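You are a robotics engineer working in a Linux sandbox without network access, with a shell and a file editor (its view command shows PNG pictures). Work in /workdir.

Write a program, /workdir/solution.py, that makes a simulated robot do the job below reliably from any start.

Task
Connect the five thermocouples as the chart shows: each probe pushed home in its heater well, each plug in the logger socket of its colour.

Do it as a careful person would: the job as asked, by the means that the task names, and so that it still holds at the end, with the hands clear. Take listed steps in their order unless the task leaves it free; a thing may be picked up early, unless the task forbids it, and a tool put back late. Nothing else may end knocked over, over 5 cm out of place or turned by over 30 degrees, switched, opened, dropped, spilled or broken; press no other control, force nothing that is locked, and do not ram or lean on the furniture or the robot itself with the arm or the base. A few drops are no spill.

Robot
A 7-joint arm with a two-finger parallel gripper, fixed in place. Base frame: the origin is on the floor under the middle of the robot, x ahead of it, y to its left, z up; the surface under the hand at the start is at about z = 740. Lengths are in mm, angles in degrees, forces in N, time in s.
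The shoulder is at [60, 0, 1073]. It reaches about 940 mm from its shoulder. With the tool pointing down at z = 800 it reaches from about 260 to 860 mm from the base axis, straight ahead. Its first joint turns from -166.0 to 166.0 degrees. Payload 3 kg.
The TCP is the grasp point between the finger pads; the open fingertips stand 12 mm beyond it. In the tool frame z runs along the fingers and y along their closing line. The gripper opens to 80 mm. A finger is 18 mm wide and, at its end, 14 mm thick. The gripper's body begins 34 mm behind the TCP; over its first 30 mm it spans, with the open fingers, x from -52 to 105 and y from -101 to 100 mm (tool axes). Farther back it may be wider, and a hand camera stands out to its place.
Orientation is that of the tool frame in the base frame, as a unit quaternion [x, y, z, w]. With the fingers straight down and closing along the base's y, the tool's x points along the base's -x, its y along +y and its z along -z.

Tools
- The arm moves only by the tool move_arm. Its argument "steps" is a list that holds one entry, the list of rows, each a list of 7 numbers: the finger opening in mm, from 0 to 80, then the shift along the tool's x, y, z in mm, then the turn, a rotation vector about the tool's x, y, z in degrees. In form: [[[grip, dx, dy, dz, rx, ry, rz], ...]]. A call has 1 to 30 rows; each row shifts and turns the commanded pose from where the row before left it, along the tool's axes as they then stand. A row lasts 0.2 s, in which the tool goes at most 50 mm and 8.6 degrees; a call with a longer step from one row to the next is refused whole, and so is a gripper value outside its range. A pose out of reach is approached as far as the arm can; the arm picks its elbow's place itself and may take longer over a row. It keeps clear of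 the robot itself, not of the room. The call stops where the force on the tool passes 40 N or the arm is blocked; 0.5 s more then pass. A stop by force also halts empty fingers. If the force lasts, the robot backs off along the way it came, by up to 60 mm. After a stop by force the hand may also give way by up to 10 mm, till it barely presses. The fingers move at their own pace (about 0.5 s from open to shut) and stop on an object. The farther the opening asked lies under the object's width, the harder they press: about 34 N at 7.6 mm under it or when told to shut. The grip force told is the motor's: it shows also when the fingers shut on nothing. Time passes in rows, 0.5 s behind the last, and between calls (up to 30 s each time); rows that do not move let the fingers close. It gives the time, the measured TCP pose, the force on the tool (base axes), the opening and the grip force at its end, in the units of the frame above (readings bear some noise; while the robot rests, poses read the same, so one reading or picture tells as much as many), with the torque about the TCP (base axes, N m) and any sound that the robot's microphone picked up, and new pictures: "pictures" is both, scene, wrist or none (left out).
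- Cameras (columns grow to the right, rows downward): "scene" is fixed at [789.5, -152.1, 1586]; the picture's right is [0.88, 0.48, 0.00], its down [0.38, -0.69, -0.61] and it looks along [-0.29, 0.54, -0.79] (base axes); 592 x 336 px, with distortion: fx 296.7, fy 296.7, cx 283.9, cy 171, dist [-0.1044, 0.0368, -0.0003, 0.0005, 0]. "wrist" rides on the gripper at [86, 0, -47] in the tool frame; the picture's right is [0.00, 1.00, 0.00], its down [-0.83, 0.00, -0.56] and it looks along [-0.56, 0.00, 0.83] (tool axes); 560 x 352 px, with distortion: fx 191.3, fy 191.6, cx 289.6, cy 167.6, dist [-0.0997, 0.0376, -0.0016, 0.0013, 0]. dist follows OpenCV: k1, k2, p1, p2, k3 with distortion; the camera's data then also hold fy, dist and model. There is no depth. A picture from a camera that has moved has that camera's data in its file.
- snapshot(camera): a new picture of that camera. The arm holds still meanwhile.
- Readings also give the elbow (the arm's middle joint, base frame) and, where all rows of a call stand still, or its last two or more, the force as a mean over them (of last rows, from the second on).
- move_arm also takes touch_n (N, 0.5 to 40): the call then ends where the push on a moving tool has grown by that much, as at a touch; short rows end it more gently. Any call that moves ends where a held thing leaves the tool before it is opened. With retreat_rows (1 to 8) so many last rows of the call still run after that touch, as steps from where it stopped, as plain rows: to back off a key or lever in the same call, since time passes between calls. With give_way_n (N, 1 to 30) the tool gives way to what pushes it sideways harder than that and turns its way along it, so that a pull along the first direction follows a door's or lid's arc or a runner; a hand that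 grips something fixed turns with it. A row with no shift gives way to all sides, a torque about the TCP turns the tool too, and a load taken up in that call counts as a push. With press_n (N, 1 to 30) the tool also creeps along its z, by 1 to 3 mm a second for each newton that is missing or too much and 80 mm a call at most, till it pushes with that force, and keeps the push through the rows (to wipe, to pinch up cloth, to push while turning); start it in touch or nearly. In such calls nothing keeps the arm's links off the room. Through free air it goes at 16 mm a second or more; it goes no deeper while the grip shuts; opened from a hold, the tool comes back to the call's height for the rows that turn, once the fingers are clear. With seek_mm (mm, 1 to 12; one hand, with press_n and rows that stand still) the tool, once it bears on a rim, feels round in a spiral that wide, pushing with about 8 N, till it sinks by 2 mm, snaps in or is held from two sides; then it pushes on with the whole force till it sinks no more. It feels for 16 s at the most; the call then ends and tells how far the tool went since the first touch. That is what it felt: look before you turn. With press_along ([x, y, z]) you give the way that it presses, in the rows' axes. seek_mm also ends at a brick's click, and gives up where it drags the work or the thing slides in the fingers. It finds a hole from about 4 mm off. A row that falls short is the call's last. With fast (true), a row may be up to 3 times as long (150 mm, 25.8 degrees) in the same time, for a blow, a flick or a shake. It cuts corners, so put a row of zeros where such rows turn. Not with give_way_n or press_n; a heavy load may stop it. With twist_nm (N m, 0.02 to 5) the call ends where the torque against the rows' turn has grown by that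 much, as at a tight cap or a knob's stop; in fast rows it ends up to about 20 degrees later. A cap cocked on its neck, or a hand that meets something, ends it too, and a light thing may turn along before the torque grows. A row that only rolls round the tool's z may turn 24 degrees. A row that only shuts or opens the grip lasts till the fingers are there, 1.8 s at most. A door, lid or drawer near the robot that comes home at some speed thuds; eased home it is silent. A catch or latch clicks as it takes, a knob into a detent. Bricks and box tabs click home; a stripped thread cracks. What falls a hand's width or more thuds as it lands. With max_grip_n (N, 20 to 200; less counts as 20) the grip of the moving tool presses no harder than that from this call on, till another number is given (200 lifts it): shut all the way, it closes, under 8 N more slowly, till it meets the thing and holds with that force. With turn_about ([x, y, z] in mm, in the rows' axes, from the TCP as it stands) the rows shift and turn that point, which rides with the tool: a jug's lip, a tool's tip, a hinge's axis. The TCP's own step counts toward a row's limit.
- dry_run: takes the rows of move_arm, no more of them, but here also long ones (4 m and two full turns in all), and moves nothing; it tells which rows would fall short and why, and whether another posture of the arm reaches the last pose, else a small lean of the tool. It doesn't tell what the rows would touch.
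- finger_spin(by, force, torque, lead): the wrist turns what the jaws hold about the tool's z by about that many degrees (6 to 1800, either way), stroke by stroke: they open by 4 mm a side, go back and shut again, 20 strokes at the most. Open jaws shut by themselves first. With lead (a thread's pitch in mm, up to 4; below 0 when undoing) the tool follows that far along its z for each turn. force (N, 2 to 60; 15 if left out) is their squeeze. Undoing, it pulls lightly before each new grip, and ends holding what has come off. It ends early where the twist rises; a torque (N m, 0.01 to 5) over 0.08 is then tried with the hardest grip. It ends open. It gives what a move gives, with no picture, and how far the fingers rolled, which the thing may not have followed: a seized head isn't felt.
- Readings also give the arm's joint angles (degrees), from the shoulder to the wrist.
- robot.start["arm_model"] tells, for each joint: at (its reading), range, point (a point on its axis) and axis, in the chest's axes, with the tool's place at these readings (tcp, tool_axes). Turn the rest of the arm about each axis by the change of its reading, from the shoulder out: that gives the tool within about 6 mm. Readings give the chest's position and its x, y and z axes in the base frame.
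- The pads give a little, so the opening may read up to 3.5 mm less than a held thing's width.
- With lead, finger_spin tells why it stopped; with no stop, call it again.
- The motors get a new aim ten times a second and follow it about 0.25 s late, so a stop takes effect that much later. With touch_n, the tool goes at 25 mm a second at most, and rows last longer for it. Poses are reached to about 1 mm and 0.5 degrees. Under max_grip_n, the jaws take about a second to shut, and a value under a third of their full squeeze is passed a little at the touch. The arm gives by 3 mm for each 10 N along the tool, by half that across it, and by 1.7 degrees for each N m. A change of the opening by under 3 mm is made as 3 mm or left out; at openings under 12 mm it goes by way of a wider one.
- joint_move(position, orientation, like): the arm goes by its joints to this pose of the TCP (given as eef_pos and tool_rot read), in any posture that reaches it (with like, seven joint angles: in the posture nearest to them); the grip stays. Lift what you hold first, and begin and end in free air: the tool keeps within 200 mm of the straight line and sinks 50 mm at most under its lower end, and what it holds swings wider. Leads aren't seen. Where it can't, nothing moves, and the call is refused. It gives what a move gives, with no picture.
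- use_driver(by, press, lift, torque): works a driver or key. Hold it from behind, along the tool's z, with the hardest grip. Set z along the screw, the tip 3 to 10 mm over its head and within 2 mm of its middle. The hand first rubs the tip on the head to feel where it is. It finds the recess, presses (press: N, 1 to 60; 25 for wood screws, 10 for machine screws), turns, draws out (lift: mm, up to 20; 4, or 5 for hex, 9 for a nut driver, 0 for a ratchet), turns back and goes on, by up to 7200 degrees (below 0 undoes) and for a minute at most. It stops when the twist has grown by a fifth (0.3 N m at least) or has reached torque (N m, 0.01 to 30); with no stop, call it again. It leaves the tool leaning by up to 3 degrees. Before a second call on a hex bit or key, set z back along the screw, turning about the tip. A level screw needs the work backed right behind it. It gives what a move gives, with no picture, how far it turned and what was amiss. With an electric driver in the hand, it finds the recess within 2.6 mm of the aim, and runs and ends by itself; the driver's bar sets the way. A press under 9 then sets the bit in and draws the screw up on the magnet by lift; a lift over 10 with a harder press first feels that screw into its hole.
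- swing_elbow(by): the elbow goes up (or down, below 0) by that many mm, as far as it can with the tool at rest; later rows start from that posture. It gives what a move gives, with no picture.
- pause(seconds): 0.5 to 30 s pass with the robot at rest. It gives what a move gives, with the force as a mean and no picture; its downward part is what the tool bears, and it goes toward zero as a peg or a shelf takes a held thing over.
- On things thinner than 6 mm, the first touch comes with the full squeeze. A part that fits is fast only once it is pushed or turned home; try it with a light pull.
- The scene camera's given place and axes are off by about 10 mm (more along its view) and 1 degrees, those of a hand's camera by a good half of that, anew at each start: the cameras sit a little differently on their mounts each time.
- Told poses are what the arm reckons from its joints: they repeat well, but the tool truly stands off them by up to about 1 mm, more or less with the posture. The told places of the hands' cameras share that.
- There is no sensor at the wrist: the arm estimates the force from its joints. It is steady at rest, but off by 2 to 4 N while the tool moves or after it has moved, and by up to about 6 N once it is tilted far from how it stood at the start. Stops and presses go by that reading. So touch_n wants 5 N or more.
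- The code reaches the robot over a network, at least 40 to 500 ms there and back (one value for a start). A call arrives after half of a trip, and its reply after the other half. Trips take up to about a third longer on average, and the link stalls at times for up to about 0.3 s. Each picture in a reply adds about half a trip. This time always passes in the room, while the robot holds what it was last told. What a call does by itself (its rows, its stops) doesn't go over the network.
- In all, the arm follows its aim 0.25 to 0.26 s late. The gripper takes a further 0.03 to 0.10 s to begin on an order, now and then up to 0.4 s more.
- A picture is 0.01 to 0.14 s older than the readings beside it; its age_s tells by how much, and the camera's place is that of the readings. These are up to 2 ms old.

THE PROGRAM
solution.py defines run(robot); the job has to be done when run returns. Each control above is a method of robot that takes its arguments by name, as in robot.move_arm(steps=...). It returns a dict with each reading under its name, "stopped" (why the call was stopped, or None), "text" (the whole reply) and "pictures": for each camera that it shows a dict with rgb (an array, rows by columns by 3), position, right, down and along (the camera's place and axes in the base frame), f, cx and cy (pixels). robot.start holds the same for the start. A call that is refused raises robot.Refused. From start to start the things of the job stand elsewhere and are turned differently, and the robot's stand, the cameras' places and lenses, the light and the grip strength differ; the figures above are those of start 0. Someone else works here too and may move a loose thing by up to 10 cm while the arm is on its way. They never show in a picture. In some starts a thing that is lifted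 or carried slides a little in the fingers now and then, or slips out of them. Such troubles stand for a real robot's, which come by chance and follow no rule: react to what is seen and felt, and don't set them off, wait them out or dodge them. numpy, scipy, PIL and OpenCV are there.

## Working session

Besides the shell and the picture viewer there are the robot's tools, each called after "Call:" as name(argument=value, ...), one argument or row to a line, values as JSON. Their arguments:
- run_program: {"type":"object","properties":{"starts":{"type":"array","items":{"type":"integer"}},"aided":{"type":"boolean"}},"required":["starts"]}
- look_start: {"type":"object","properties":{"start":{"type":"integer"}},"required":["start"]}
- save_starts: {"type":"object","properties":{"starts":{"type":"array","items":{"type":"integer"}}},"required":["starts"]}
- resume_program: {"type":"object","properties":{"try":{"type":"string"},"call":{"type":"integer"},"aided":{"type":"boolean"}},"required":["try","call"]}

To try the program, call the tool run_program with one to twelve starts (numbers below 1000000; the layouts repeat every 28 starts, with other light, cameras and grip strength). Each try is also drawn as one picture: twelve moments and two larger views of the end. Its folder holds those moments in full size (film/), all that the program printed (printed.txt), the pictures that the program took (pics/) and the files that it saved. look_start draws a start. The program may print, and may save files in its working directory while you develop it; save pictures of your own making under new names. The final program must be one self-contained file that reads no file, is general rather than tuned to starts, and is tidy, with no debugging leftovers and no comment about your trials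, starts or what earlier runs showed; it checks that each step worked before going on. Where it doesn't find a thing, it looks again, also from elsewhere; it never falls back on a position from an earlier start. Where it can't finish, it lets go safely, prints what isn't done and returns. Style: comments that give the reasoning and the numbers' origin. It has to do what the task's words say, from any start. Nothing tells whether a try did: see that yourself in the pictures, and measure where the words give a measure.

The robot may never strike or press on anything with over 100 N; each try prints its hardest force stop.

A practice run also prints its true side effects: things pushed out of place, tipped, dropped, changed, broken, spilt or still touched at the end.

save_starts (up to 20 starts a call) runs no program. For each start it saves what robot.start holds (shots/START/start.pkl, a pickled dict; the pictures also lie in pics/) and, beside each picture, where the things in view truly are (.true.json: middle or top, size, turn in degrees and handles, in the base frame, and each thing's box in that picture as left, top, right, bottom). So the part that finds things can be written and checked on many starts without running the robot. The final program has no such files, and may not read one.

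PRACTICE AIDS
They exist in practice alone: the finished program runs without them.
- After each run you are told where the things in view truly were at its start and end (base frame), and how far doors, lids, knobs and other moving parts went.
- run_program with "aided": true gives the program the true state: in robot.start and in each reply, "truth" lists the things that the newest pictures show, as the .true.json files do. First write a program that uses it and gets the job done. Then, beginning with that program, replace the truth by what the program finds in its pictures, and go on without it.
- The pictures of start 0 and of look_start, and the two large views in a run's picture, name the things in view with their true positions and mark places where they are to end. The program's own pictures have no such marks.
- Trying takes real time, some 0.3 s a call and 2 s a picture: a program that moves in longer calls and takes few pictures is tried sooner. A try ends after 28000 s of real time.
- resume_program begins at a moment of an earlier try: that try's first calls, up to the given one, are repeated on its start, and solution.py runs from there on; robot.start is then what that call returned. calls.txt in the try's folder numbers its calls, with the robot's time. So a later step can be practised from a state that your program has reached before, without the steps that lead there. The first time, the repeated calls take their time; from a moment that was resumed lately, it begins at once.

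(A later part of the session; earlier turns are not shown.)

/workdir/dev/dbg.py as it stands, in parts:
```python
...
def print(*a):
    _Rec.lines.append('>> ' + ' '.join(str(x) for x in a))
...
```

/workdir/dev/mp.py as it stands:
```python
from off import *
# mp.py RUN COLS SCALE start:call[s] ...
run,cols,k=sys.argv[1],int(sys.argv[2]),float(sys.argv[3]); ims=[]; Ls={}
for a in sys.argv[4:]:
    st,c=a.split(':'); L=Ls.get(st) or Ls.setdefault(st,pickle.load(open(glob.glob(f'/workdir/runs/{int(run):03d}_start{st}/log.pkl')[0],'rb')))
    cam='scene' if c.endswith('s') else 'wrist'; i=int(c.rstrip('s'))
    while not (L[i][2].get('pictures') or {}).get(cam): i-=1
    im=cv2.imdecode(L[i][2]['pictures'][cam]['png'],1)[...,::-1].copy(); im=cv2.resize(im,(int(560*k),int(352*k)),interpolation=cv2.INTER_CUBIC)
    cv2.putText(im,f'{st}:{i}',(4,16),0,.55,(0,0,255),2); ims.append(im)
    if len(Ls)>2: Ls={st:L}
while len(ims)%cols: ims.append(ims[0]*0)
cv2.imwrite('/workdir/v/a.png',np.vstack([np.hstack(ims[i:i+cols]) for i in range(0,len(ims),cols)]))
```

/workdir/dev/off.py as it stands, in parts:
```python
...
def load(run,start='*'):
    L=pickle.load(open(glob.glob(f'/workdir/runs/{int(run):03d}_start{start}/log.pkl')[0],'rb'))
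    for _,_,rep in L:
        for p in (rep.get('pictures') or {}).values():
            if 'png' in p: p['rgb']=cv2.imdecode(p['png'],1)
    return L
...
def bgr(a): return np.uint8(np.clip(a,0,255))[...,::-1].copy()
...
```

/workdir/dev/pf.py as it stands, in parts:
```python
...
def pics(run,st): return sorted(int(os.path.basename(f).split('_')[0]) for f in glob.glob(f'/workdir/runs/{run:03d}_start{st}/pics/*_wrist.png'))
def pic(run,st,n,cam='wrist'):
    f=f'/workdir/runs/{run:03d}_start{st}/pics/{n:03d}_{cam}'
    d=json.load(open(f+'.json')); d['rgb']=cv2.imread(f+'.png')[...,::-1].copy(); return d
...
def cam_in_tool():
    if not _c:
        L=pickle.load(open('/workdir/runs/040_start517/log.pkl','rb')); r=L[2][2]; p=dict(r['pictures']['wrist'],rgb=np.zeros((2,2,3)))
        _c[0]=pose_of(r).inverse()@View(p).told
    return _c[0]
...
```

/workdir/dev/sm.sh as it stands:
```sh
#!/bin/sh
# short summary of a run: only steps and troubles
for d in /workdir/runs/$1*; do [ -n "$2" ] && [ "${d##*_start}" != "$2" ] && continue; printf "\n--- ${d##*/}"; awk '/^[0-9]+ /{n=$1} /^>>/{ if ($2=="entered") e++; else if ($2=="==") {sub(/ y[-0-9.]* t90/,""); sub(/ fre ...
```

Call:
run_program(
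  starts=[508,536,623,520,552,525,527,556,530,531,513,515],
  aided=true,
)

```text
start 508: the program ran to its end; ended at 1252 s after 464 calls; force stops 1, the hardest at 42 N; side effects: none; picture: runs/049_start508/film.png
truly, at the start (base frame, mm): yellow thermocouple lead middle [834.0, 133.0, 742.0]; thermocouple plug middle [828.0, 270.0, 746.0], turned -7.0 degrees; thermocouple probe middle [873.0, 270.0, 747.0], turned -7.0 degrees; black thermocouple lead middle [364.0, 589.0, 742.0]; thermocouple plug middle [484.0, 656.0, 746.0], turned -52.0 degrees; thermocouple probe middle [460.0, 694.0, 747.0], turned -52.0 degrees; blue thermocouple lead middle [183.0, 630.0, 743.0]; thermocouple plug middle [282.0, 723.0, 746.0], turned -41.0 degrees; thermocouple probe middle [251.0, 755.0, 747.0], turned -37.0 degrees; purple thermocouple lead middle [522.0, 159.0, 740.0]; thermocouple plug middle [624.0, 249.0, 746.0], turned -58.0 degrees; thermocouple probe middle [652.0, 215.0, 747.0], turned -58.0 degrees; orange thermocouple lead middle [211.0, 583.0, 743.0]; thermocouple plug middle [336.0, 644.0, 746.0], turned -57.0 degrees; thermocouple probe middle [311.0, 677.0, 747.0], turned -53.0 degrees
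truly, at the end (base frame, mm): yellow thermocouple lead middle [544.0, 419.0, 817.0]; thermocouple plug middle [432.0, 465.0, 776.0], turned -43.0 degrees; thermocouple probe middle [633.0, 474.0, 837.0], turned 136.0 degrees; black thermocouple lead middle [459.0, 530.0, 813.0]; thermocouple plug middle [465.0, 433.0, 776.0], turned -45.0 degrees; thermocouple probe middle [544.0, 564.0, 837.0], turned 136.0 degrees; blue thermocouple lead middle [534.0, 436.0, 821.0]; thermocouple plug middle [497.0, 399.0, 776.0], turned -47.0 degrees; thermocouple probe middle [663.0, 445.0, 837.0], turned 73.0 degrees; purple thermocouple lead middle [584.0, 399.0, 841.0]; thermocouple plug middle [531.0, 366.0, 776.0], turned -45.0 degrees; thermocouple probe middle [573.0, 534.0, 837.0], turned 130.0 degrees; orange thermocouple lead middle [520.0, 421.0, 841.0]; thermocouple plug middle [564.0, 333.0, 776.0], turned -45.0 degrees; thermocouple probe middle [603.0, 504.0, 837.0], turned -75.0 degrees
>> All five thermocouples are connected. real 3240

start 536: the program ran to its end; ended at 1074 s after 384 calls; force stops 0; side effects: none; picture: runs/049_start536/film.png
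truly, at the start (base frame, mm): yellow thermocouple lead middle [834.0, 133.0, 742.0]; thermocouple plug middle [828.0, 270.0, 746.0], turned -7.0 degrees; thermocouple probe middle [873.0, 270.0, 747.0], turned -7.0 degrees; black thermocouple lead middle [364.0, 589.0, 742.0]; thermocouple plug middle [484.0, 656.0, 746.0], turned -52.0 degrees; thermocouple probe middle [460.0, 694.0, 747.0], turned -52.0 degrees; blue thermocouple lead middle [183.0, 630.0, 743.0]; thermocouple plug middle [282.0, 723.0, 746.0], turned -41.0 degrees; thermocouple probe middle [251.0, 755.0, 747.0], turned -37.0 degrees; purple thermocouple lead middle [522.0, 159.0, 740.0]; thermocouple plug middle [624.0, 249.0, 746.0], turned -58.0 degrees; thermocouple probe middle [652.0, 215.0, 747.0], turned -58.0 degrees; orange thermocouple lead middle [211.0, 583.0, 743.0]; thermocouple plug middle [336.0, 644.0, 746.0], turned -57.0 degrees; thermocouple probe middle [311.0, 677.0, 747.0], turned -53.0 degrees
truly, at the end (base frame, mm): yellow thermocouple lead middle [543.0, 422.0, 816.0]; thermocouple plug middle [432.0, 465.0, 776.0], turned -43.0 degrees; thermocouple probe middle [633.0, 474.0, 837.0], turned 138.0 degrees; black thermocouple lead middle [461.0, 531.0, 812.0]; thermocouple plug middle [465.0, 433.0, 776.0], turned -45.0 degrees; thermocouple probe middle [544.0, 564.0, 837.0], turned 136.0 degrees; blue thermocouple lead middle [538.0, 433.0, 816.0]; thermocouple plug middle [498.0, 399.0, 776.0], turned -46.0 degrees; thermocouple probe middle [663.0, 445.0, 837.0], turned 72.0 degrees; purple thermocouple lead middle [588.0, 404.0, 857.0]; thermocouple plug middle [532.0, 366.0, 776.0], turned -45.0 degrees; thermocouple probe middle [574.0, 534.0, 837.0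], turned 133.0 degrees; orange thermocouple lead middle [544.0, 424.0, 828.0]; thermocouple plug middle [565.0, 333.0, 776.0], turned -45.0 degrees; thermocouple probe middle [603.0, 504.0, 837.0], turned -105.0 degrees
>> All five thermocouples are connected. real 2781

start 623: the program ran to its end; ended at 1566 s after 527 calls; force stops 0; side effects: none; picture: runs/049_start623/film.png
truly, at the start (base frame, mm): yellow thermocouple lead middle [627.0, 31.0, 744.0]; thermocouple plug middle [731.0, 118.0, 746.0], turned -58.0 degrees; thermocouple probe middle [760.0, 84.0, 747.0], turned -60.0 degrees; black thermocouple lead middle [280.0, 425.0, 743.0]; thermocouple plug middle [399.0, 490.0, 746.0], turned -53.0 degrees; thermocouple probe middle [377.0, 528.0, 747.0], turned -50.0 degrees; blue thermocouple lead middle [301.0, 619.0, 742.0]; thermocouple plug middle [428.0, 674.0, 746.0], turned -43.0 degrees; thermocouple probe middle [399.0, 708.0, 747.0], turned -43.0 degrees; purple thermocouple lead middle [594.0, 27.0, 744.0]; thermocouple plug middle [604.0, 161.0, 746.0], turned -17.0 degrees; thermocouple probe middle [649.0, 159.0, 747.0], turned -15.0 degrees; orange thermocouple lead middle [234.0, 447.0, 743.0]; thermocouple plug middle [319.0, 554.0, 746.0], turned -33.0 degrees; thermocouple probe middle [283.0, 578.0, 747.0], turned -26.0 degrees
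truly, at the end (base frame, mm): yellow thermocouple lead middle [502.0, 312.0, 815.0]; thermocouple plug middle [396.0, 360.0, 776.0], turned -44.0 degrees; thermocouple probe middle [597.0, 369.0, 837.0], turned 121.0 degrees; black thermocouple lead middle [402.0, 195.0, 771.0]; thermocouple plug middle [429.0, 326.0, 776.0], turned -45.0 degrees; thermocouple probe middle [437.0, 308.0, 797.0], turned -176.0 degrees; blue thermocouple lead middle [521.0, 331.0, 832.0]; thermocouple plug middle [463.0, 293.0, 776.0], turned -45.0 degrees; thermocouple probe middle [627.0, 339.0, 837.0], turned 139.0 degrees; purple thermocouple lead middle [560.0, 302.0, 832.0]; thermocouple plug middle [496.0, 260.0, 776.0], turned -45.0 degrees; thermocouple probe middle [538.0, 428.0, 837.0], turned 136.0 degrees; orange thermocouple lead middle [486.0, 326.0, 818.0]; thermocouple plug middle [529.0, 227.0, 776.0], turned -45.0 degrees; thermocouple probe middle [568.0, 398.0, 837.0], turned -138.0 degrees
>> Not home: black probe real 2872

start 520: the program ran to its end; ended at 1100 s after 397 calls; force stops 0; side effects: none; picture: runs/049_start520/film.png
truly, at the start (base frame, mm): yellow thermocouple lead middle [777.0, 241.0, 742.0]; thermocouple plug middle [854.0, 356.0, 746.0], turned -48.0 degrees; thermocouple probe middle [887.0, 327.0, 747.0], turned -48.0 degrees; black thermocouple lead middle [281.0, 442.0, 742.0]; thermocouple plug middle [399.0, 511.0, 746.0], turned -51.0 degrees; thermocouple probe middle [375.0, 548.0, 747.0], turned -51.0 degrees; blue thermocouple lead middle [160.0, 605.0, 742.0]; thermocouple plug middle [276.0, 678.0, 746.0], turned -49.0 degrees; thermocouple probe middle [250.0, 714.0, 747.0], turned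 -49.0 degrees; purple thermocouple lead middle [602.0, 189.0, 742.0]; thermocouple plug middle [706.0, 277.0, 746.0], turned -59.0 degrees; thermocouple probe middle [733.0, 242.0, 747.0], turned -59.0 degrees; orange thermocouple lead middle [387.0, 649.0, 742.0]; thermocouple plug middle [504.0, 720.0, 746.0], turned -50.0 degrees; thermocouple probe middle [480.0, 757.0, 747.0], turned -50.0 degrees
truly, at the end (base frame, mm): yellow thermocouple lead middle [582.0, 373.0, 812.0]; thermocouple plug middle [467.0, 430.0, 776.0], turned -45.0 degrees; thermocouple probe middle [668.0, 439.0, 837.0], turned 106.0 degrees; black thermocouple lead middle [566.0, 412.0, 840.0]; thermocouple plug middle [500.0, 397.0, 776.0], turned -45.0 degrees; thermocouple probe middle [579.0, 528.0, 837.0], turned 136.0 degrees; blue thermocouple lead middle [622.0, 345.0, 821.0]; thermocouple plug middle [533.0, 364.0, 776.0], turned -45.0 degrees; thermocouple probe middle [698.0, 409.0, 837.0], turned 137.0 degrees; purple thermocouple lead middle [539.0, 431.0, 822.0]; thermocouple plug middle [567.0, 330.0, 776.0], turned -45.0 degrees; thermocouple probe middle [609.0, 499.0, 837.0], turned 135.0 degrees; orange thermocouple lead middle [562.0, 405.0, 820.0]; thermocouple plug middle [600.0, 297.0, 776.0], turned -45.0 degrees; thermocouple probe middle [638.0, 469.0, 837.0], turned 137.0 degrees
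>> All five thermocouples are connected. real 2506

start 552: the program ran to its end; ended at 1057 s after 371 calls; force stops 1, the hardest at 41 N; side effects: none; picture: runs/049_start552/film.png
truly, at the start (base frame, mm): yellow thermocouple lead middle [631.0, -6.0, 741.0]; thermocouple plug middle [709.0, 106.0, 746.0], turned -44.0 degrees; thermocouple probe middle [744.0, 79.0, 747.0], turned -44.0 degrees; black thermocouple lead middle [268.0, 381.0, 742.0]; thermocouple plug middle [363.0, 479.0, 746.0], turned -35.0 degrees; thermocouple probe middle [330.0, 508.0, 747.0], turned -35.0 degrees; blue thermocouple lead middle [366.0, 609.0, 742.0]; thermocouple plug middle [430.0, 730.0, 746.0], turned -19.0 degrees; thermocouple probe middle [390.0, 749.0, 747.0], turned -19.0 degrees; purple thermocouple lead middle [633.0, 134.0, 742.0]; thermocouple plug middle [681.0, 261.0, 746.0], turned -30.0 degrees; thermocouple probe middle [722.0, 244.0, 747.0], turned -30.0 degrees; orange thermocouple lead middle [330.0, 550.0, 744.0]; thermocouple plug middle [464.0, 586.0, 746.0], turned -49.0 degrees; thermocouple probe middle [439.0, 623.0, 747.0], turned -49.0 degrees
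truly, at the end (base frame, mm): yellow thermocouple lead middle [535.0, 346.0, 817.0]; thermocouple plug middle [432.0, 395.0, 776.0], turned -45.0 degrees; thermocouple probe middle [633.0, 404.0, 837.0], turned 130.0 degrees; black thermocouple lead middle [460.0, 456.0, 803.0]; thermocouple plug middle [465.0, 362.0, 776.0], turned -45.0 degrees; thermocouple probe middle [544.0, 493.0, 837.0], turned 135.0 degrees; blue thermocouple lead middle [556.0, 365.0, 831.0]; thermocouple plug middle [498.0, 328.0, 776.0], turned -45.0 degrees; thermocouple probe middle [662.0, 374.0, 837.0], turned 147.0 degrees; purple thermocouple lead middle [505.0, 398.0, 822.0]; thermocouple plug middle [531.0, 295.0, 776.0], turned -45.0 degrees; thermocouple probe middle [573.0, 463.0, 837.0], turned 137.0 degrees; orange thermocouple lead middle [521.0, 367.0, 815.0]; thermocouple plug middle [565.0, 262.0, 776.0], turned -45.0 degrees; thermocouple probe middle [603.0, 434.0, 837.0], turned -164.0 degrees
>> All five thermocouples are connected. real 2394

start 525: the program ran to its end; ended at 1414 s after 531 calls; force stops 0; side effects: none; picture: runs/049_start525/film.png
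truly, at the start (base frame, mm): yellow thermocouple lead middle [763.0, 135.0, 742.0]; thermocouple plug middle [792.0, 268.0, 746.0], turned -21.0 degrees; thermocouple probe middle [835.0, 257.0, 747.0], turned -21.0 degrees; black thermocouple lead middle [301.0, 453.0, 742.0]; thermocouple plug middle [376.0, 567.0, 746.0], turned -24.0 degrees; thermocouple probe middle [338.0, 590.0, 747.0], turned -24.0 degrees; blue thermocouple lead middle [183.0, 619.0, 742.0]; thermocouple plug middle [275.0, 720.0, 746.0], turned -33.0 degrees; thermocouple probe middle [241.0, 748.0, 747.0], turned -33.0 degrees; purple thermocouple lead middle [489.0, 213.0, 742.0]; thermocouple plug middle [611.0, 274.0, 746.0], turned -72.0 degrees; thermocouple probe middle [629.0, 234.0, 747.0], turned -72.0 degrees; orange thermocouple lead middle [331.0, 682.0, 742.0]; thermocouple plug middle [463.0, 718.0, 746.0], turned -66.0 degrees; thermocouple probe middle [449.0, 760.0, 747.0], turned -66.0 degrees
truly, at the end (base frame, mm): yellow thermocouple lead middle [537.0, 417.0, 818.0]; thermocouple plug middle [432.0, 465.0, 776.0], turned -45.0 degrees; thermocouple probe middle [633.0, 474.0, 837.0], turned 136.0 degrees; black thermocouple lead middle [529.0, 447.0, 841.0]; thermocouple plug middle [465.0, 432.0, 776.0], turned -45.0 degrees; thermocouple probe middle [544.0, 564.0, 837.0], turned 135.0 degrees; blue thermocouple lead middle [590.0, 381.0, 821.0]; thermocouple plug middle [498.0, 399.0, 776.0], turned -45.0 degrees; thermocouple probe middle [663.0, 445.0, 837.0], turned 104.0 degrees; purple thermocouple lead middle [596.0, 406.0, 843.0]; thermocouple plug middle [532.0, 366.0, 776.0], turned -45.0 degrees; thermocouple probe middle [574.0, 534.0,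 837.0], turned 105.0 degrees; orange thermocouple lead middle [524.0, 441.0, 818.0]; thermocouple plug middle [565.0, 333.0, 776.0], turned -45.0 degrees; thermocouple probe middle [603.0, 504.0, 837.0], turned 166.0 degrees
>> All five thermocouples are connected. real 3168

start 527: the program ran to its end; ended at 1179 s after 438 calls; force stops 1, the hardest at 40 N; side effects: none; picture: runs/049_start527/film.png
truly, at the start (base frame, mm): yellow thermocouple lead middle [697.0, 251.0, 742.0]; thermocouple plug middle [793.0, 350.0, 746.0], turned -54.0 degrees; thermocouple probe middle [822.0, 317.0, 747.0], turned -53.0 degrees; black thermocouple lead middle [207.0, 422.0, 741.0]; thermocouple plug middle [326.0, 489.0, 746.0], turned -52.0 degrees; thermocouple probe middle [303.0, 526.0, 747.0], turned -52.0 degrees; blue thermocouple lead middle [188.0, 704.0, 742.0]; thermocouple plug middle [309.0, 768.0, 746.0], turned -53.0 degrees; thermocouple probe middle [287.0, 806.0, 747.0], turned -53.0 degrees; purple thermocouple lead middle [602.0, 165.0, 743.0]; thermocouple plug middle [661.0, 289.0, 746.0], turned -34.0 degrees; thermocouple probe middle [697.0, 267.0, 747.0], turned -35.0 degrees; orange thermocouple lead middle [269.0, 657.0, 742.0]; thermocouple plug middle [404.0, 680.0, 746.0], turned -72.0 degrees; thermocouple probe middle [395.0, 723.0, 747.0], turned -72.0 degrees
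truly, at the end (base frame, mm): yellow thermocouple lead middle [514.0, 373.0, 814.0]; thermocouple plug middle [396.0, 430.0, 776.0], turned -45.0 degrees; thermocouple probe middle [597.0, 439.0, 837.0], turned 105.0 degrees; black thermocouple lead middle [407.0, 493.0, 815.0]; thermocouple plug middle [429.0, 397.0, 776.0], turned -45.0 degrees; thermocouple probe middle [508.0, 529.0, 837.0], turned 161.0 degrees; blue thermocouple lead middle [538.0, 359.0, 824.0]; thermocouple plug middle [462.0, 364.0, 776.0], turned -45.0 degrees; thermocouple probe middle [627.0, 410.0, 837.0], turned 130.0 degrees; purple thermocouple lead middle [471.0, 425.0, 823.0]; thermocouple plug middle [496.0, 331.0, 776.0], turned -45.0 degrees; thermocouple probe middle [538.0, 499.0, 837.0], turned 136.0 degrees; orange thermocouple lead middle [497.0, 384.0, 832.0]; thermocouple plug middle [529.0, 298.0, 776.0], turned -45.0 degrees; thermocouple probe middle [568.0, 469.0, 837.0], turned 138.0 degrees
>> All five thermocouples are connected. real 2907

start 556: the program ran to its end; ended at 1054 s after 334 calls; force stops 0; side effects: none; picture: runs/049_start556/film.png
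truly, at the start (base frame, mm): yellow thermocouple lead middle [654.0, 222.0, 742.0]; thermocouple plug middle [743.0, 325.0, 746.0], turned -50.0 degrees; thermocouple probe middle [775.0, 294.0, 747.0], turned -50.0 degrees; black thermocouple lead middle [172.0, 408.0, 742.0]; thermocouple plug middle [269.0, 504.0, 746.0], turned -36.0 degrees; thermocouple probe middle [236.0, 534.0, 747.0], turned -36.0 degrees; blue thermocouple lead middle [129.0, 580.0, 742.0]; thermocouple plug middle [197.0, 699.0, 746.0], turned -20.0 degrees; thermocouple probe middle [157.0, 719.0, 747.0], turned -20.0 degrees; purple thermocouple lead middle [466.0, 96.0, 742.0]; thermocouple plug middle [509.0, 225.0, 746.0], turned -27.0 degrees; thermocouple probe middle [550.0, 210.0, 747.0], turned -27.0 degrees; orange thermocouple lead middle [245.0, 556.0, 742.0]; thermocouple plug middle [321.0, 669.0, 746.0], turned -25.0 degrees; thermocouple probe middle [284.0, 692.0, 747.0], turned -25.0 degrees
truly, at the end (base frame, mm): yellow thermocouple lead middle [429.0, 382.0, 818.0]; thermocouple plug middle [325.0, 430.0, 776.0], turned -45.0 degrees; thermocouple probe middle [527.0, 439.0, 837.0], turned 131.0 degrees; black thermocouple lead middle [406.0, 413.0, 827.0]; thermocouple plug middle [359.0, 397.0, 776.0], turned -45.0 degrees; thermocouple probe middle [438.0, 529.0, 837.0], turned -44.0 degrees; blue thermocouple lead middle [465.0, 367.0, 825.0]; thermocouple plug middle [392.0, 364.0, 776.0], turned -45.0 degrees; thermocouple probe middle [556.0, 410.0, 837.0], turned -125.0 degrees; purple thermocouple lead middle [414.0, 392.0, 829.0]; thermocouple plug middle [425.0, 330.0, 776.0], turned -45.0 degrees; thermocouple probe middle [467.0, 499.0,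 837.0], turned 113.0 degrees; orange thermocouple lead middle [424.0, 383.0, 825.0]; thermocouple plug middle [458.0, 298.0, 776.0], turned -45.0 degrees; thermocouple probe middle [497.0, 469.0, 837.0], turned 137.0 degrees
>> All five thermocouples are connected. real 2439

start 530: the program ran to its end; ended at 973 s after 323 calls; force stops 0; side effects: none; picture: runs/049_start530/film.png
truly, at the start (base frame, mm): yellow thermocouple lead middle [506.0, 84.0, 742.0]; thermocouple plug middle [621.0, 156.0, 746.0], turned -67.0 degrees; thermocouple probe middle [643.0, 118.0, 747.0], turned -67.0 degrees; black thermocouple lead middle [185.0, 448.0, 742.0]; thermocouple plug middle [297.0, 526.0, 746.0], turned -46.0 degrees; thermocouple probe middle [270.0, 561.0, 747.0], turned -46.0 degrees; blue thermocouple lead middle [-29.0, 598.0, 742.0]; thermocouple plug middle [103.0, 632.0, 746.0], turned -67.0 degrees; thermocouple probe middle [91.0, 674.0, 747.0], turned -67.0 degrees; purple thermocouple lead middle [490.0, 226.0, 742.0]; thermocouple plug middle [594.0, 313.0, 746.0], turned -59.0 degrees; thermocouple probe middle [621.0, 278.0, 747.0], turned -59.0 degrees; orange thermocouple lead middle [155.0, 617.0, 742.0]; thermocouple plug middle [275.0, 678.0, 746.0], turned -58.0 degrees; thermocouple probe middle [256.0, 718.0, 747.0], turned -58.0 degrees
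truly, at the end (base frame, mm): yellow thermocouple lead middle [430.0, 382.0, 816.0]; thermocouple plug middle [326.0, 430.0, 776.0], turned -45.0 degrees; thermocouple probe middle [527.0, 439.0, 837.0], turned 133.0 degrees; black thermocouple lead middle [352.0, 491.0, 803.0]; thermocouple plug middle [359.0, 397.0, 776.0], turned -45.0 degrees; thermocouple probe middle [438.0, 528.0, 837.0], turned 136.0 degrees; blue thermocouple lead middle [492.0, 342.0, 821.0]; thermocouple plug middle [392.0, 364.0, 776.0], turned -45.0 degrees; thermocouple probe middle [557.0, 409.0, 837.0], turned 136.0 degrees; purple thermocouple lead middle [399.0, 431.0, 823.0]; thermocouple plug middle [425.0, 331.0, 776.0], turned -45.0 degrees; thermocouple probe middle [467.0, 499.0, 837.0], turned 135.0 degrees; orange thermocouple lead middle [430.0, 386.0, 822.0]; thermocouple plug middle [459.0, 297.0, 776.0], turned -45.0 degrees; thermocouple probe middle [497.0, 469.0, 837.0], turned 135.0 degrees
>> All five thermocouples are connected. real 2164

start 531: the program ran to its end; ended at 1132 s after 363 calls; force stops 2, the hardest at 42 N; side effects: none; picture: runs/049_start531/film.png
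truly, at the start (base frame, mm): yellow thermocouple lead middle [838.0, 90.0, 742.0]; thermocouple plug middle [841.0, 226.0, 746.0], turned -10.0 degrees; thermocouple probe middle [885.0, 224.0, 747.0], turned -10.0 degrees; black thermocouple lead middle [352.0, 542.0, 742.0]; thermocouple plug middle [483.0, 581.0, 746.0], turned -65.0 degrees; thermocouple probe middle [469.0, 622.0, 747.0], turned -65.0 degrees; blue thermocouple lead middle [190.0, 641.0, 742.0]; thermocouple plug middle [318.0, 688.0, 746.0], turned -61.0 degrees; thermocouple probe middle [301.0, 729.0, 747.0], turned -61.0 degrees; purple thermocouple lead middle [749.0, 185.0, 742.0]; thermocouple plug middle [779.0, 318.0, 746.0], turned -22.0 degrees; thermocouple probe middle [822.0, 306.0, 747.0], turned -22.0 degrees; orange thermocouple lead middle [393.0, 667.0, 742.0]; thermocouple plug middle [525.0, 701.0, 746.0], turned -67.0 degrees; thermocouple probe middle [512.0, 743.0, 747.0], turned -67.0 degrees
truly, at the end (base frame, mm): yellow thermocouple lead middle [608.0, 422.0, 818.0]; thermocouple plug middle [502.0, 466.0, 776.0], turned -45.0 degrees; thermocouple probe middle [703.0, 475.0, 837.0], turned 105.0 degrees; black thermocouple lead middle [589.0, 457.0, 837.0]; thermocouple plug middle [536.0, 432.0, 776.0], turned -45.0 degrees; thermocouple probe middle [614.0, 564.0, 837.0], turned 161.0 degrees; blue thermocouple lead middle [663.0, 378.0, 822.0]; thermocouple plug middle [569.0, 399.0, 776.0], turned -45.0 degrees; thermocouple probe middle [733.0, 445.0, 837.0], turned 136.0 degrees; purple thermocouple lead middle [666.0, 407.0, 841.0]; thermocouple plug middle [602.0, 366.0, 776.0], turned -45.0 degrees; thermocouple probe middle [644.0, 534.0, 837.0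], turned 134.0 degrees; orange thermocouple lead middle [596.0, 436.0, 821.0]; thermocouple plug middle [635.0, 333.0, 776.0], turned -45.0 degrees; thermocouple probe middle [674.0, 505.0, 837.0], turned 167.0 degrees
>> All five thermocouples are connected. real 2415

start 513: the program ran to its end; ended at 1344 s after 531 calls; force stops 1, the hardest at 40 N; side effects: none; picture: runs/049_start513/film.png
truly, at the start (base frame, mm): yellow thermocouple lead middle [746.0, 221.0, 742.0]; thermocouple plug middle [824.0, 332.0, 746.0], turned -69.0 degrees; thermocouple probe middle [844.0, 293.0, 747.0], turned -69.0 degrees; black thermocouple lead middle [354.0, 281.0, 742.0]; thermocouple plug middle [402.0, 410.0, 746.0], turned -11.0 degrees; thermocouple probe middle [360.0, 423.0, 747.0], turned -11.0 degrees; blue thermocouple lead middle [167.0, 551.0, 742.0]; thermocouple plug middle [263.0, 648.0, 746.0], turned -35.0 degrees; thermocouple probe middle [230.0, 678.0, 747.0], turned -35.0 degrees; purple thermocouple lead middle [572.0, 167.0, 742.0]; thermocouple plug middle [688.0, 240.0, 746.0], turned -67.0 degrees; thermocouple probe middle [709.0, 201.0, 747.0], turned -67.0 degrees; orange thermocouple lead middle [375.0, 580.0, 742.0]; thermocouple plug middle [458.0, 689.0, 746.0], turned -28.0 degrees; thermocouple probe middle [422.0, 714.0, 747.0], turned -28.0 degrees
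truly, at the end (base frame, mm): yellow thermocouple lead middle [546.0, 359.0, 819.0]; thermocouple plug middle [432.0, 395.0, 776.0], turned -45.0 degrees; thermocouple probe middle [633.0, 404.0, 837.0], turned 74.0 degrees; black thermocouple lead middle [535.0, 384.0, 838.0]; thermocouple plug middle [465.0, 362.0, 776.0], turned -45.0 degrees; thermocouple probe middle [544.0, 493.0, 837.0], turned 134.0 degrees; blue thermocouple lead middle [573.0, 328.0, 823.0]; thermocouple plug middle [498.0, 329.0, 776.0], turned -45.0 degrees; thermocouple probe middle [662.0, 374.0, 837.0], turned -123.0 degrees; purple thermocouple lead middle [580.0, 334.0, 817.0]; thermocouple plug middle [531.0, 295.0, 776.0], turned -43.0 degrees; thermocouple probe middle [573.0, 463.0, 837.0], turned -17.0 degrees; orange thermocouple lead middle [527.0, 363.0, 820.0]; thermocouple plug middle [564.0, 262.0, 776.0], turned -45.0 degrees; thermocouple probe middle [603.0, 434.0, 837.0], turned 134.0 degrees
>> All five thermocouples are connected. real 3126

start 515: the program ran to its end; ended at 1134 s after 409 calls; force stops 0; side effects: none; picture: runs/049_start515/film.png
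truly, at the start (base frame, mm): yellow thermocouple lead middle [565.0, 130.0, 742.0]; thermocouple plug middle [659.0, 229.0, 746.0], turned -53.0 degrees; thermocouple probe middle [690.0, 198.0, 747.0], turned -53.0 degrees; black thermocouple lead middle [256.0, 416.0, 742.0]; thermocouple plug middle [304.0, 544.0, 746.0], turned -12.0 degrees; thermocouple probe middle [262.0, 557.0, 747.0], turned -12.0 degrees; blue thermocouple lead middle [47.0, 613.0, 742.0]; thermocouple plug middle [159.0, 692.0, 746.0], turned -46.0 degrees; thermocouple probe middle [132.0, 727.0, 747.0], turned -46.0 degrees; purple thermocouple lead middle [517.0, 262.0, 742.0]; thermocouple plug middle [628.0, 342.0, 746.0], turned -64.0 degrees; thermocouple probe middle [652.0, 304.0, 747.0], turned -64.0 degrees; orange thermocouple lead middle [274.0, 621.0, 742.0]; thermocouple plug middle [402.0, 671.0, 746.0], turned -55.0 degrees; thermocouple probe middle [381.0, 710.0, 747.0], turned -55.0 degrees
truly, at the end (base frame, mm): yellow thermocouple lead middle [464.0, 416.0, 818.0]; thermocouple plug middle [361.0, 465.0, 776.0], turned -45.0 degrees; thermocouple probe middle [562.0, 475.0, 837.0], turned 131.0 degrees; black thermocouple lead middle [451.0, 445.0, 845.0]; thermocouple plug middle [394.0, 432.0, 776.0], turned -45.0 degrees; thermocouple probe middle [473.0, 564.0, 837.0], turned 143.0 degrees; blue thermocouple lead middle [519.0, 379.0, 822.0]; thermocouple plug middle [428.0, 399.0, 776.0], turned -45.0 degrees; thermocouple probe middle [592.0, 445.0, 837.0], turned 136.0 degrees; purple thermocouple lead middle [433.0, 467.0, 823.0]; thermocouple plug middle [461.0, 366.0, 776.0], turned -45.0 degrees; thermocouple probe middle [503.0, 534.0, 837.0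], turned 136.0 degrees; orange thermocouple lead middle [443.0, 431.0, 820.0]; thermocouple plug middle [494.0, 333.0, 776.0], turned -45.0 degrees; thermocouple probe middle [533.0, 504.0, 837.0], turned -163.0 degrees
>> All five thermocouples are connected. real 2579
```

```bash
cd /workdir/dev; sh sm.sh 049 623 | cut -c1-420; for s in 508 536 513 556; do sh sm.sh 049 $s | grep -E -- '---|side|stopped|not |no ' | cut -c1-330; done
```

```text
--- 049_start623
21 black plug [79 184 6] -8 0.75 | 26 shift [-80 140 6] 0 w 34.0
39 black plug [-78 137 6] -18 0.78 | e1 snap | e0 snap out 0.5
58 black park [79 227 7] -5 0.88 gap 3 | 63 shift [160 200 7] -60 w 14.0
76 purple plug [-10 -195 6] 28 0.87 free 170 | e1 NOSNAP | e0 snap out 0.5
93 orange plug [99 299 6] 18 0.89 | e1 snap | e0 snap out 1.0
111 orange park [38 281 7] 61 0.91 gap 3 | 116 shift [-120 260 7] 30 w 14.0
129 blue plug [230 292 6] 2 0.86 | e1 snap | e0 snap out 1.0
147 yellow plug [41 -304 6] -37 0.88 | e1 snap | e0 snap out 0.0
165 yellow probe [-26 -291 7] -65 0.9 free 168 | e1 snap out 0.0
183 blue probe [150 283 7] 49 0.89 | e1 snap out 0.2
204 orange probe [-119 259 7] 90 0.89 | e1 NOSNAP | 217 pressed 855.3 [-2.5 -2.7 21.8] | 218 pressed 850.3 [-0.6 -3.5 30.5] snap out 3.2 | 224 side [70, 5] | 229 pressed 867.6 [-3.5 -4.5 29.5] snap out 0.0
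237 purple probe [23 -209 7] -22 0.9 | 242 shift [20 -260 7] 15 w 14.0
257 purple probe [23 -259 7] -11 0.91 | e1 snap out 0.2
278 black probe [-31 52 35] 28 0.53 free 151 T[-33 -26 16] y-178 t102 | 283 shift [-60 180 7] -45 w 14 | 287 black probe: the fingers did not get all the way down | 312 black probe: it is nowhere to be seen | 332 black probe: it is nowhere to be seen | 349 black probe: it is nowhere to be seen out 1 | 375 black probe: it is nowhere to be seen | 395 black probe: it is nowhere to be seen | 415 black probe: it is nowher
--- 049_start508
221 blue probe [19 310 7] 70 0.89 | 231 blue probe: the hand was stopped in row 4: the held thing left the tool; the commanded pos
260 blue probe [-85 280 15] -173 0.84 y149 t78 | 267 blue probe: the hand was stopped in row 27: the force on the tool changed by as much as wa
--- 049_start536
222 blue probe [16 313 7] 70 0.88 | 231 blue probe: the hand was stopped in row 5: the force on the tool changed by as much as was
--- 049_start513
159 orange plug [211 282 6] 16 0.9 | e16 NOSNAP | e0 NOSNAP out None out None out None | 221 orange plug: it is not in its seat
374 blue probe [41 338 7] 68 0.91 | e1 NOSNAP | 388 pressed 854.9 [-3.8 1 20.5] | 389 pressed 854.5 [-1 0.9 31 ] out 4.2 | 397 side [87, 6] | 402 pressed 867.5 [-3.7 -0.7 28.7] snap out -0.5
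--- 049_start556
192 blue probe [28 351 7] 60 0.86 | e1 NOSNAP | 206 pressed 856.8 [-4.2 -0.8 22.2] | 207 pressed 852.3 [-2.8 -1.5 29.4] snap out 3.2 | 215 side [77, 0] | 220 pressed 868.6 [-2 -2.5 24 ] snap out 0.0
```

```bash
cd /workdir/dev; rm -f ../v/a.png; python3 mp.py 49 3 0.95 623:19 623:56 623:91 623:93 623:109 623:111 623:127 623:181 623:202 623:204 623:235 623:277
```

```text
(no output)
```

View /workdir/v/a.png

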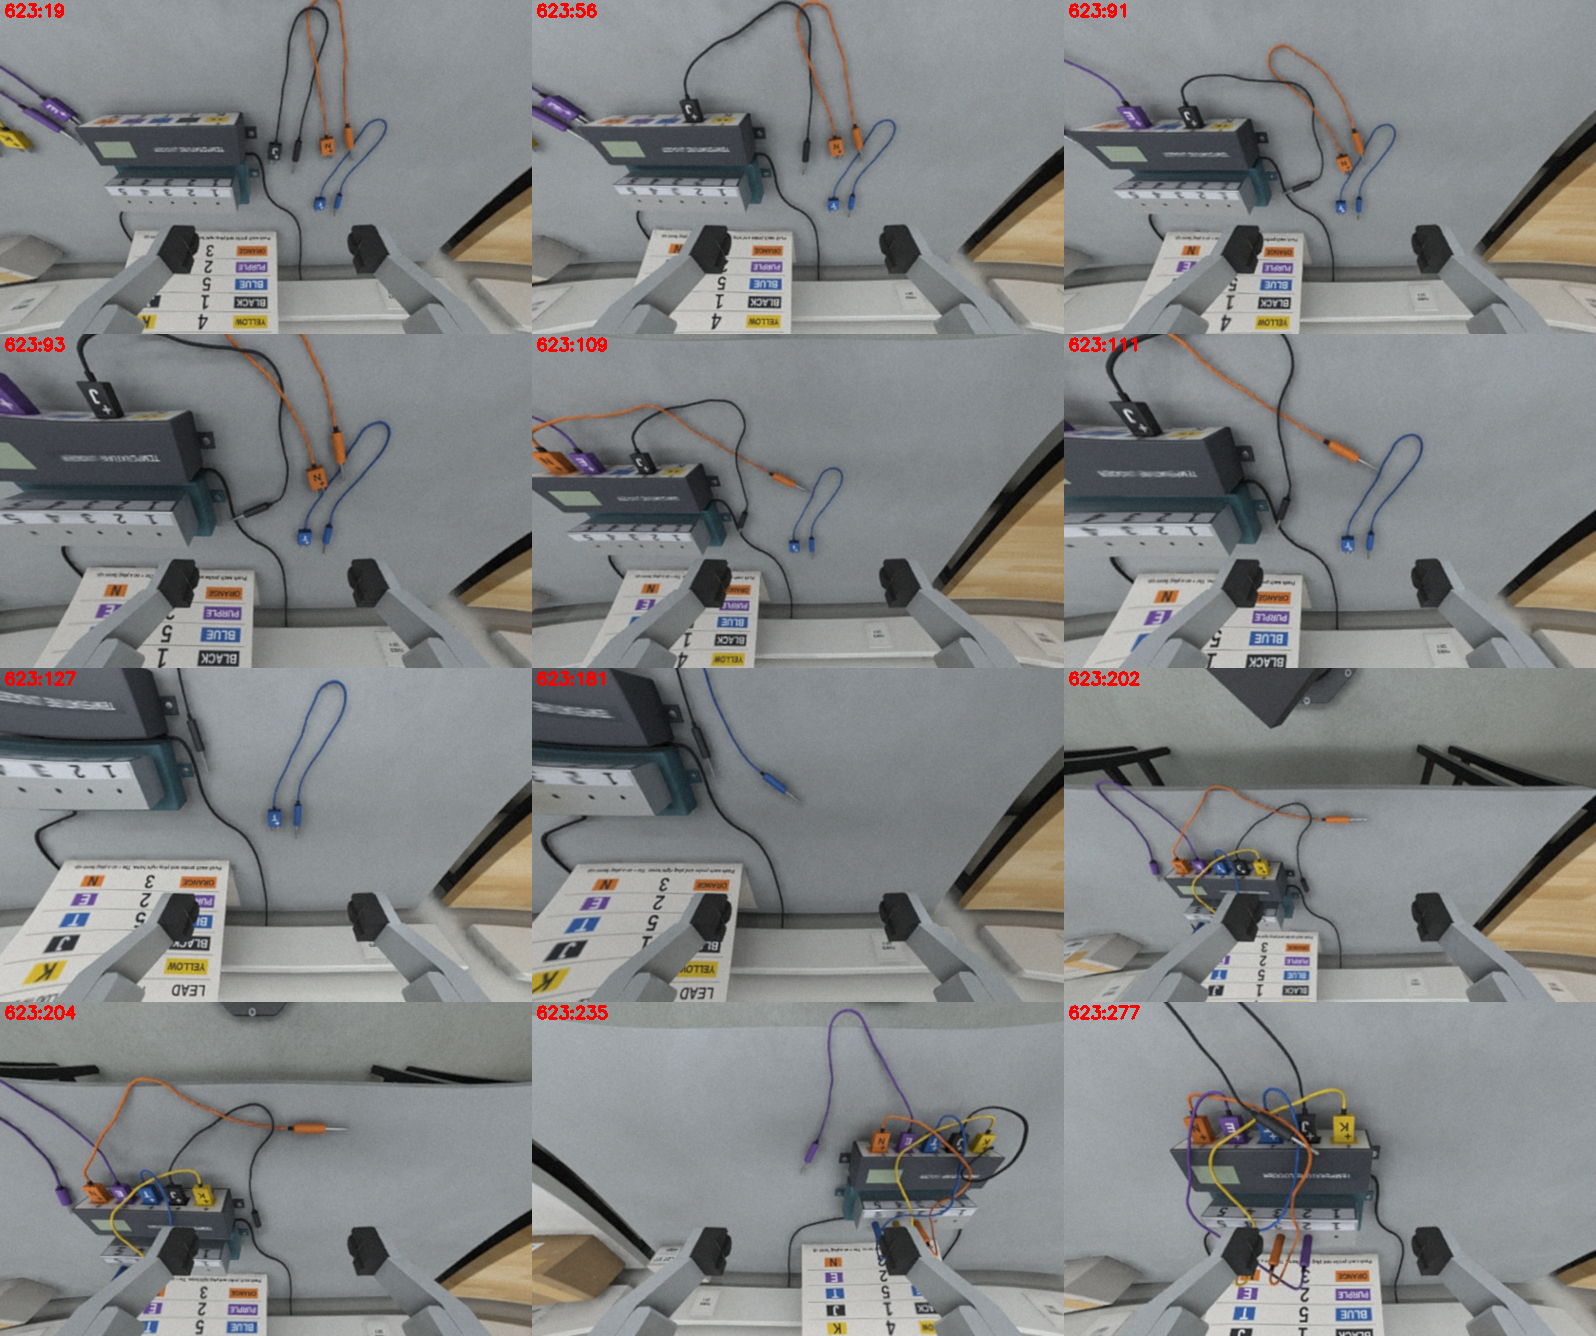

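```bash
cd /workdir/dev; for a in "038 511" "040 539" "040 567" "040 595"; do sh sm.sh $a | grep -E -- '---|black pr|black park|orange park|orange pr' | cut -c1-150; done; rm -f ../v/a.png; python3 - <<'E'
from pf import *
P=pics(37,119); print(P[-10:])
ims=[bgr(pic(37,119,n)['rgb']) for n in P[-6:-3]]
L=load(49,623)
for i in (236,237,255,256,257,276,278,292,293):
    while not (L[i][2].get('pictures') or {}).get('wrist'): i-=1
    im=bgr(L[i][2]['pictures']['wrist']['rgb']); cv2.putText(im,f'623:{i}',(4,16),0,.55,(0,0,255),2); ims.append(im)
cv2.imwrite('/workdir/v/a.png',np.vstack([np.hstack(ims[i:i+3]) for i in range(0,len(ims),3)]))
E
```

```text
--- 038_start511
57 black park [78 228 7] -5 0.86 gap 3 | 62 shift [160 200 7] -60 w 14.0
110 orange park [37 284 7] 60 0.89 gap 12 | 115 shift [-120 240 7] 0 w 14.0
203 orange probe [-121 241 9] 59 0.88 | e3 snap out 1.2
266 black probe [0 165 7] 48 0.85 | 271 shift [-40 260 7] -15 w 45.0
287 black probe [-37 254 7] 56 0.87 | e1 snap out -0.5 | 308 All five thermocouples are connected.
--- 040_start539
56 black park [78 228 7] -5 0.88 gap 5 | 61 shift [160 200 7] -60 w 14.0
109 orange park [37 284 7] 60 0.92 gap 4 | 114 shift [-120 240 7] 0 w 14.0
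202 orange probe [-121 241 7] 62 0.92 | e1 snap out -0.8
260 black probe [39 170 7] 39 0.81 y173 t89 | 265 shift [-20 260 7] -15 w 45.0
280 black probe [-16 254 7] 47 0.89 | e1 snap out -0.5 out -0.8 | 302 All five thermocouples are connected.
--- 040_start567
69 black park [78 228 7] -5 0.9 gap 5 | 74 shift [160 200 7] -60 w 14.0
122 orange park [38 286 7] 60 0.91 gap 1 | 127 shift [-120 240 7] 0 w 14.0
219 orange probe [-122 241 7] 60 0.91 | e1 snap out -0.2
277 black probe [7 163 7] 43 0.77 | 282 shift [-60 260 7] 0 w 45.0
299 black probe [-54 255 7] 62 0.89 | e1 snap out -0.2 | 320 All five thermocouples are connected.
--- 040_start595
60 black park [78 228 7] -5 0.87 gap 3 | 65 shift [-60 340 7] 0 w 14.0
117 orange park [-1 231 7] 54 0.88 free 132 gap 3
209 orange probe [-89 176 10] 120 0.87 free 178 y85 t82 | 214 shift [-120 220 7] 0 w 14.0
227 orange probe [-116 217 7] 123 0.86 | 232 shift [-120 260 7] 0 w 14.0
247 orange probe [-120 259 7] 123 0.86 | e1 snap out 0.8
303 black probe [1 140 16] -71 0.68 T[-29 0 1] y80 t64 | 308 shift [-40 180 7] -15 w 14 | 313 black probe: the fingers are 0 mm apart
318 black probe [7 155 7] 63 0.73 y177 t85 | 323 shift [0 280 7] 15 w 14.0
336 black probe [5 220 7] 84 0.87 | 341 shift [-80 260 7] 0 w 14.0
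354 black probe [-75 246 7] 110 0.87 | e1 snap out 0 | 374 All five thermocouples are connected.
[]
```

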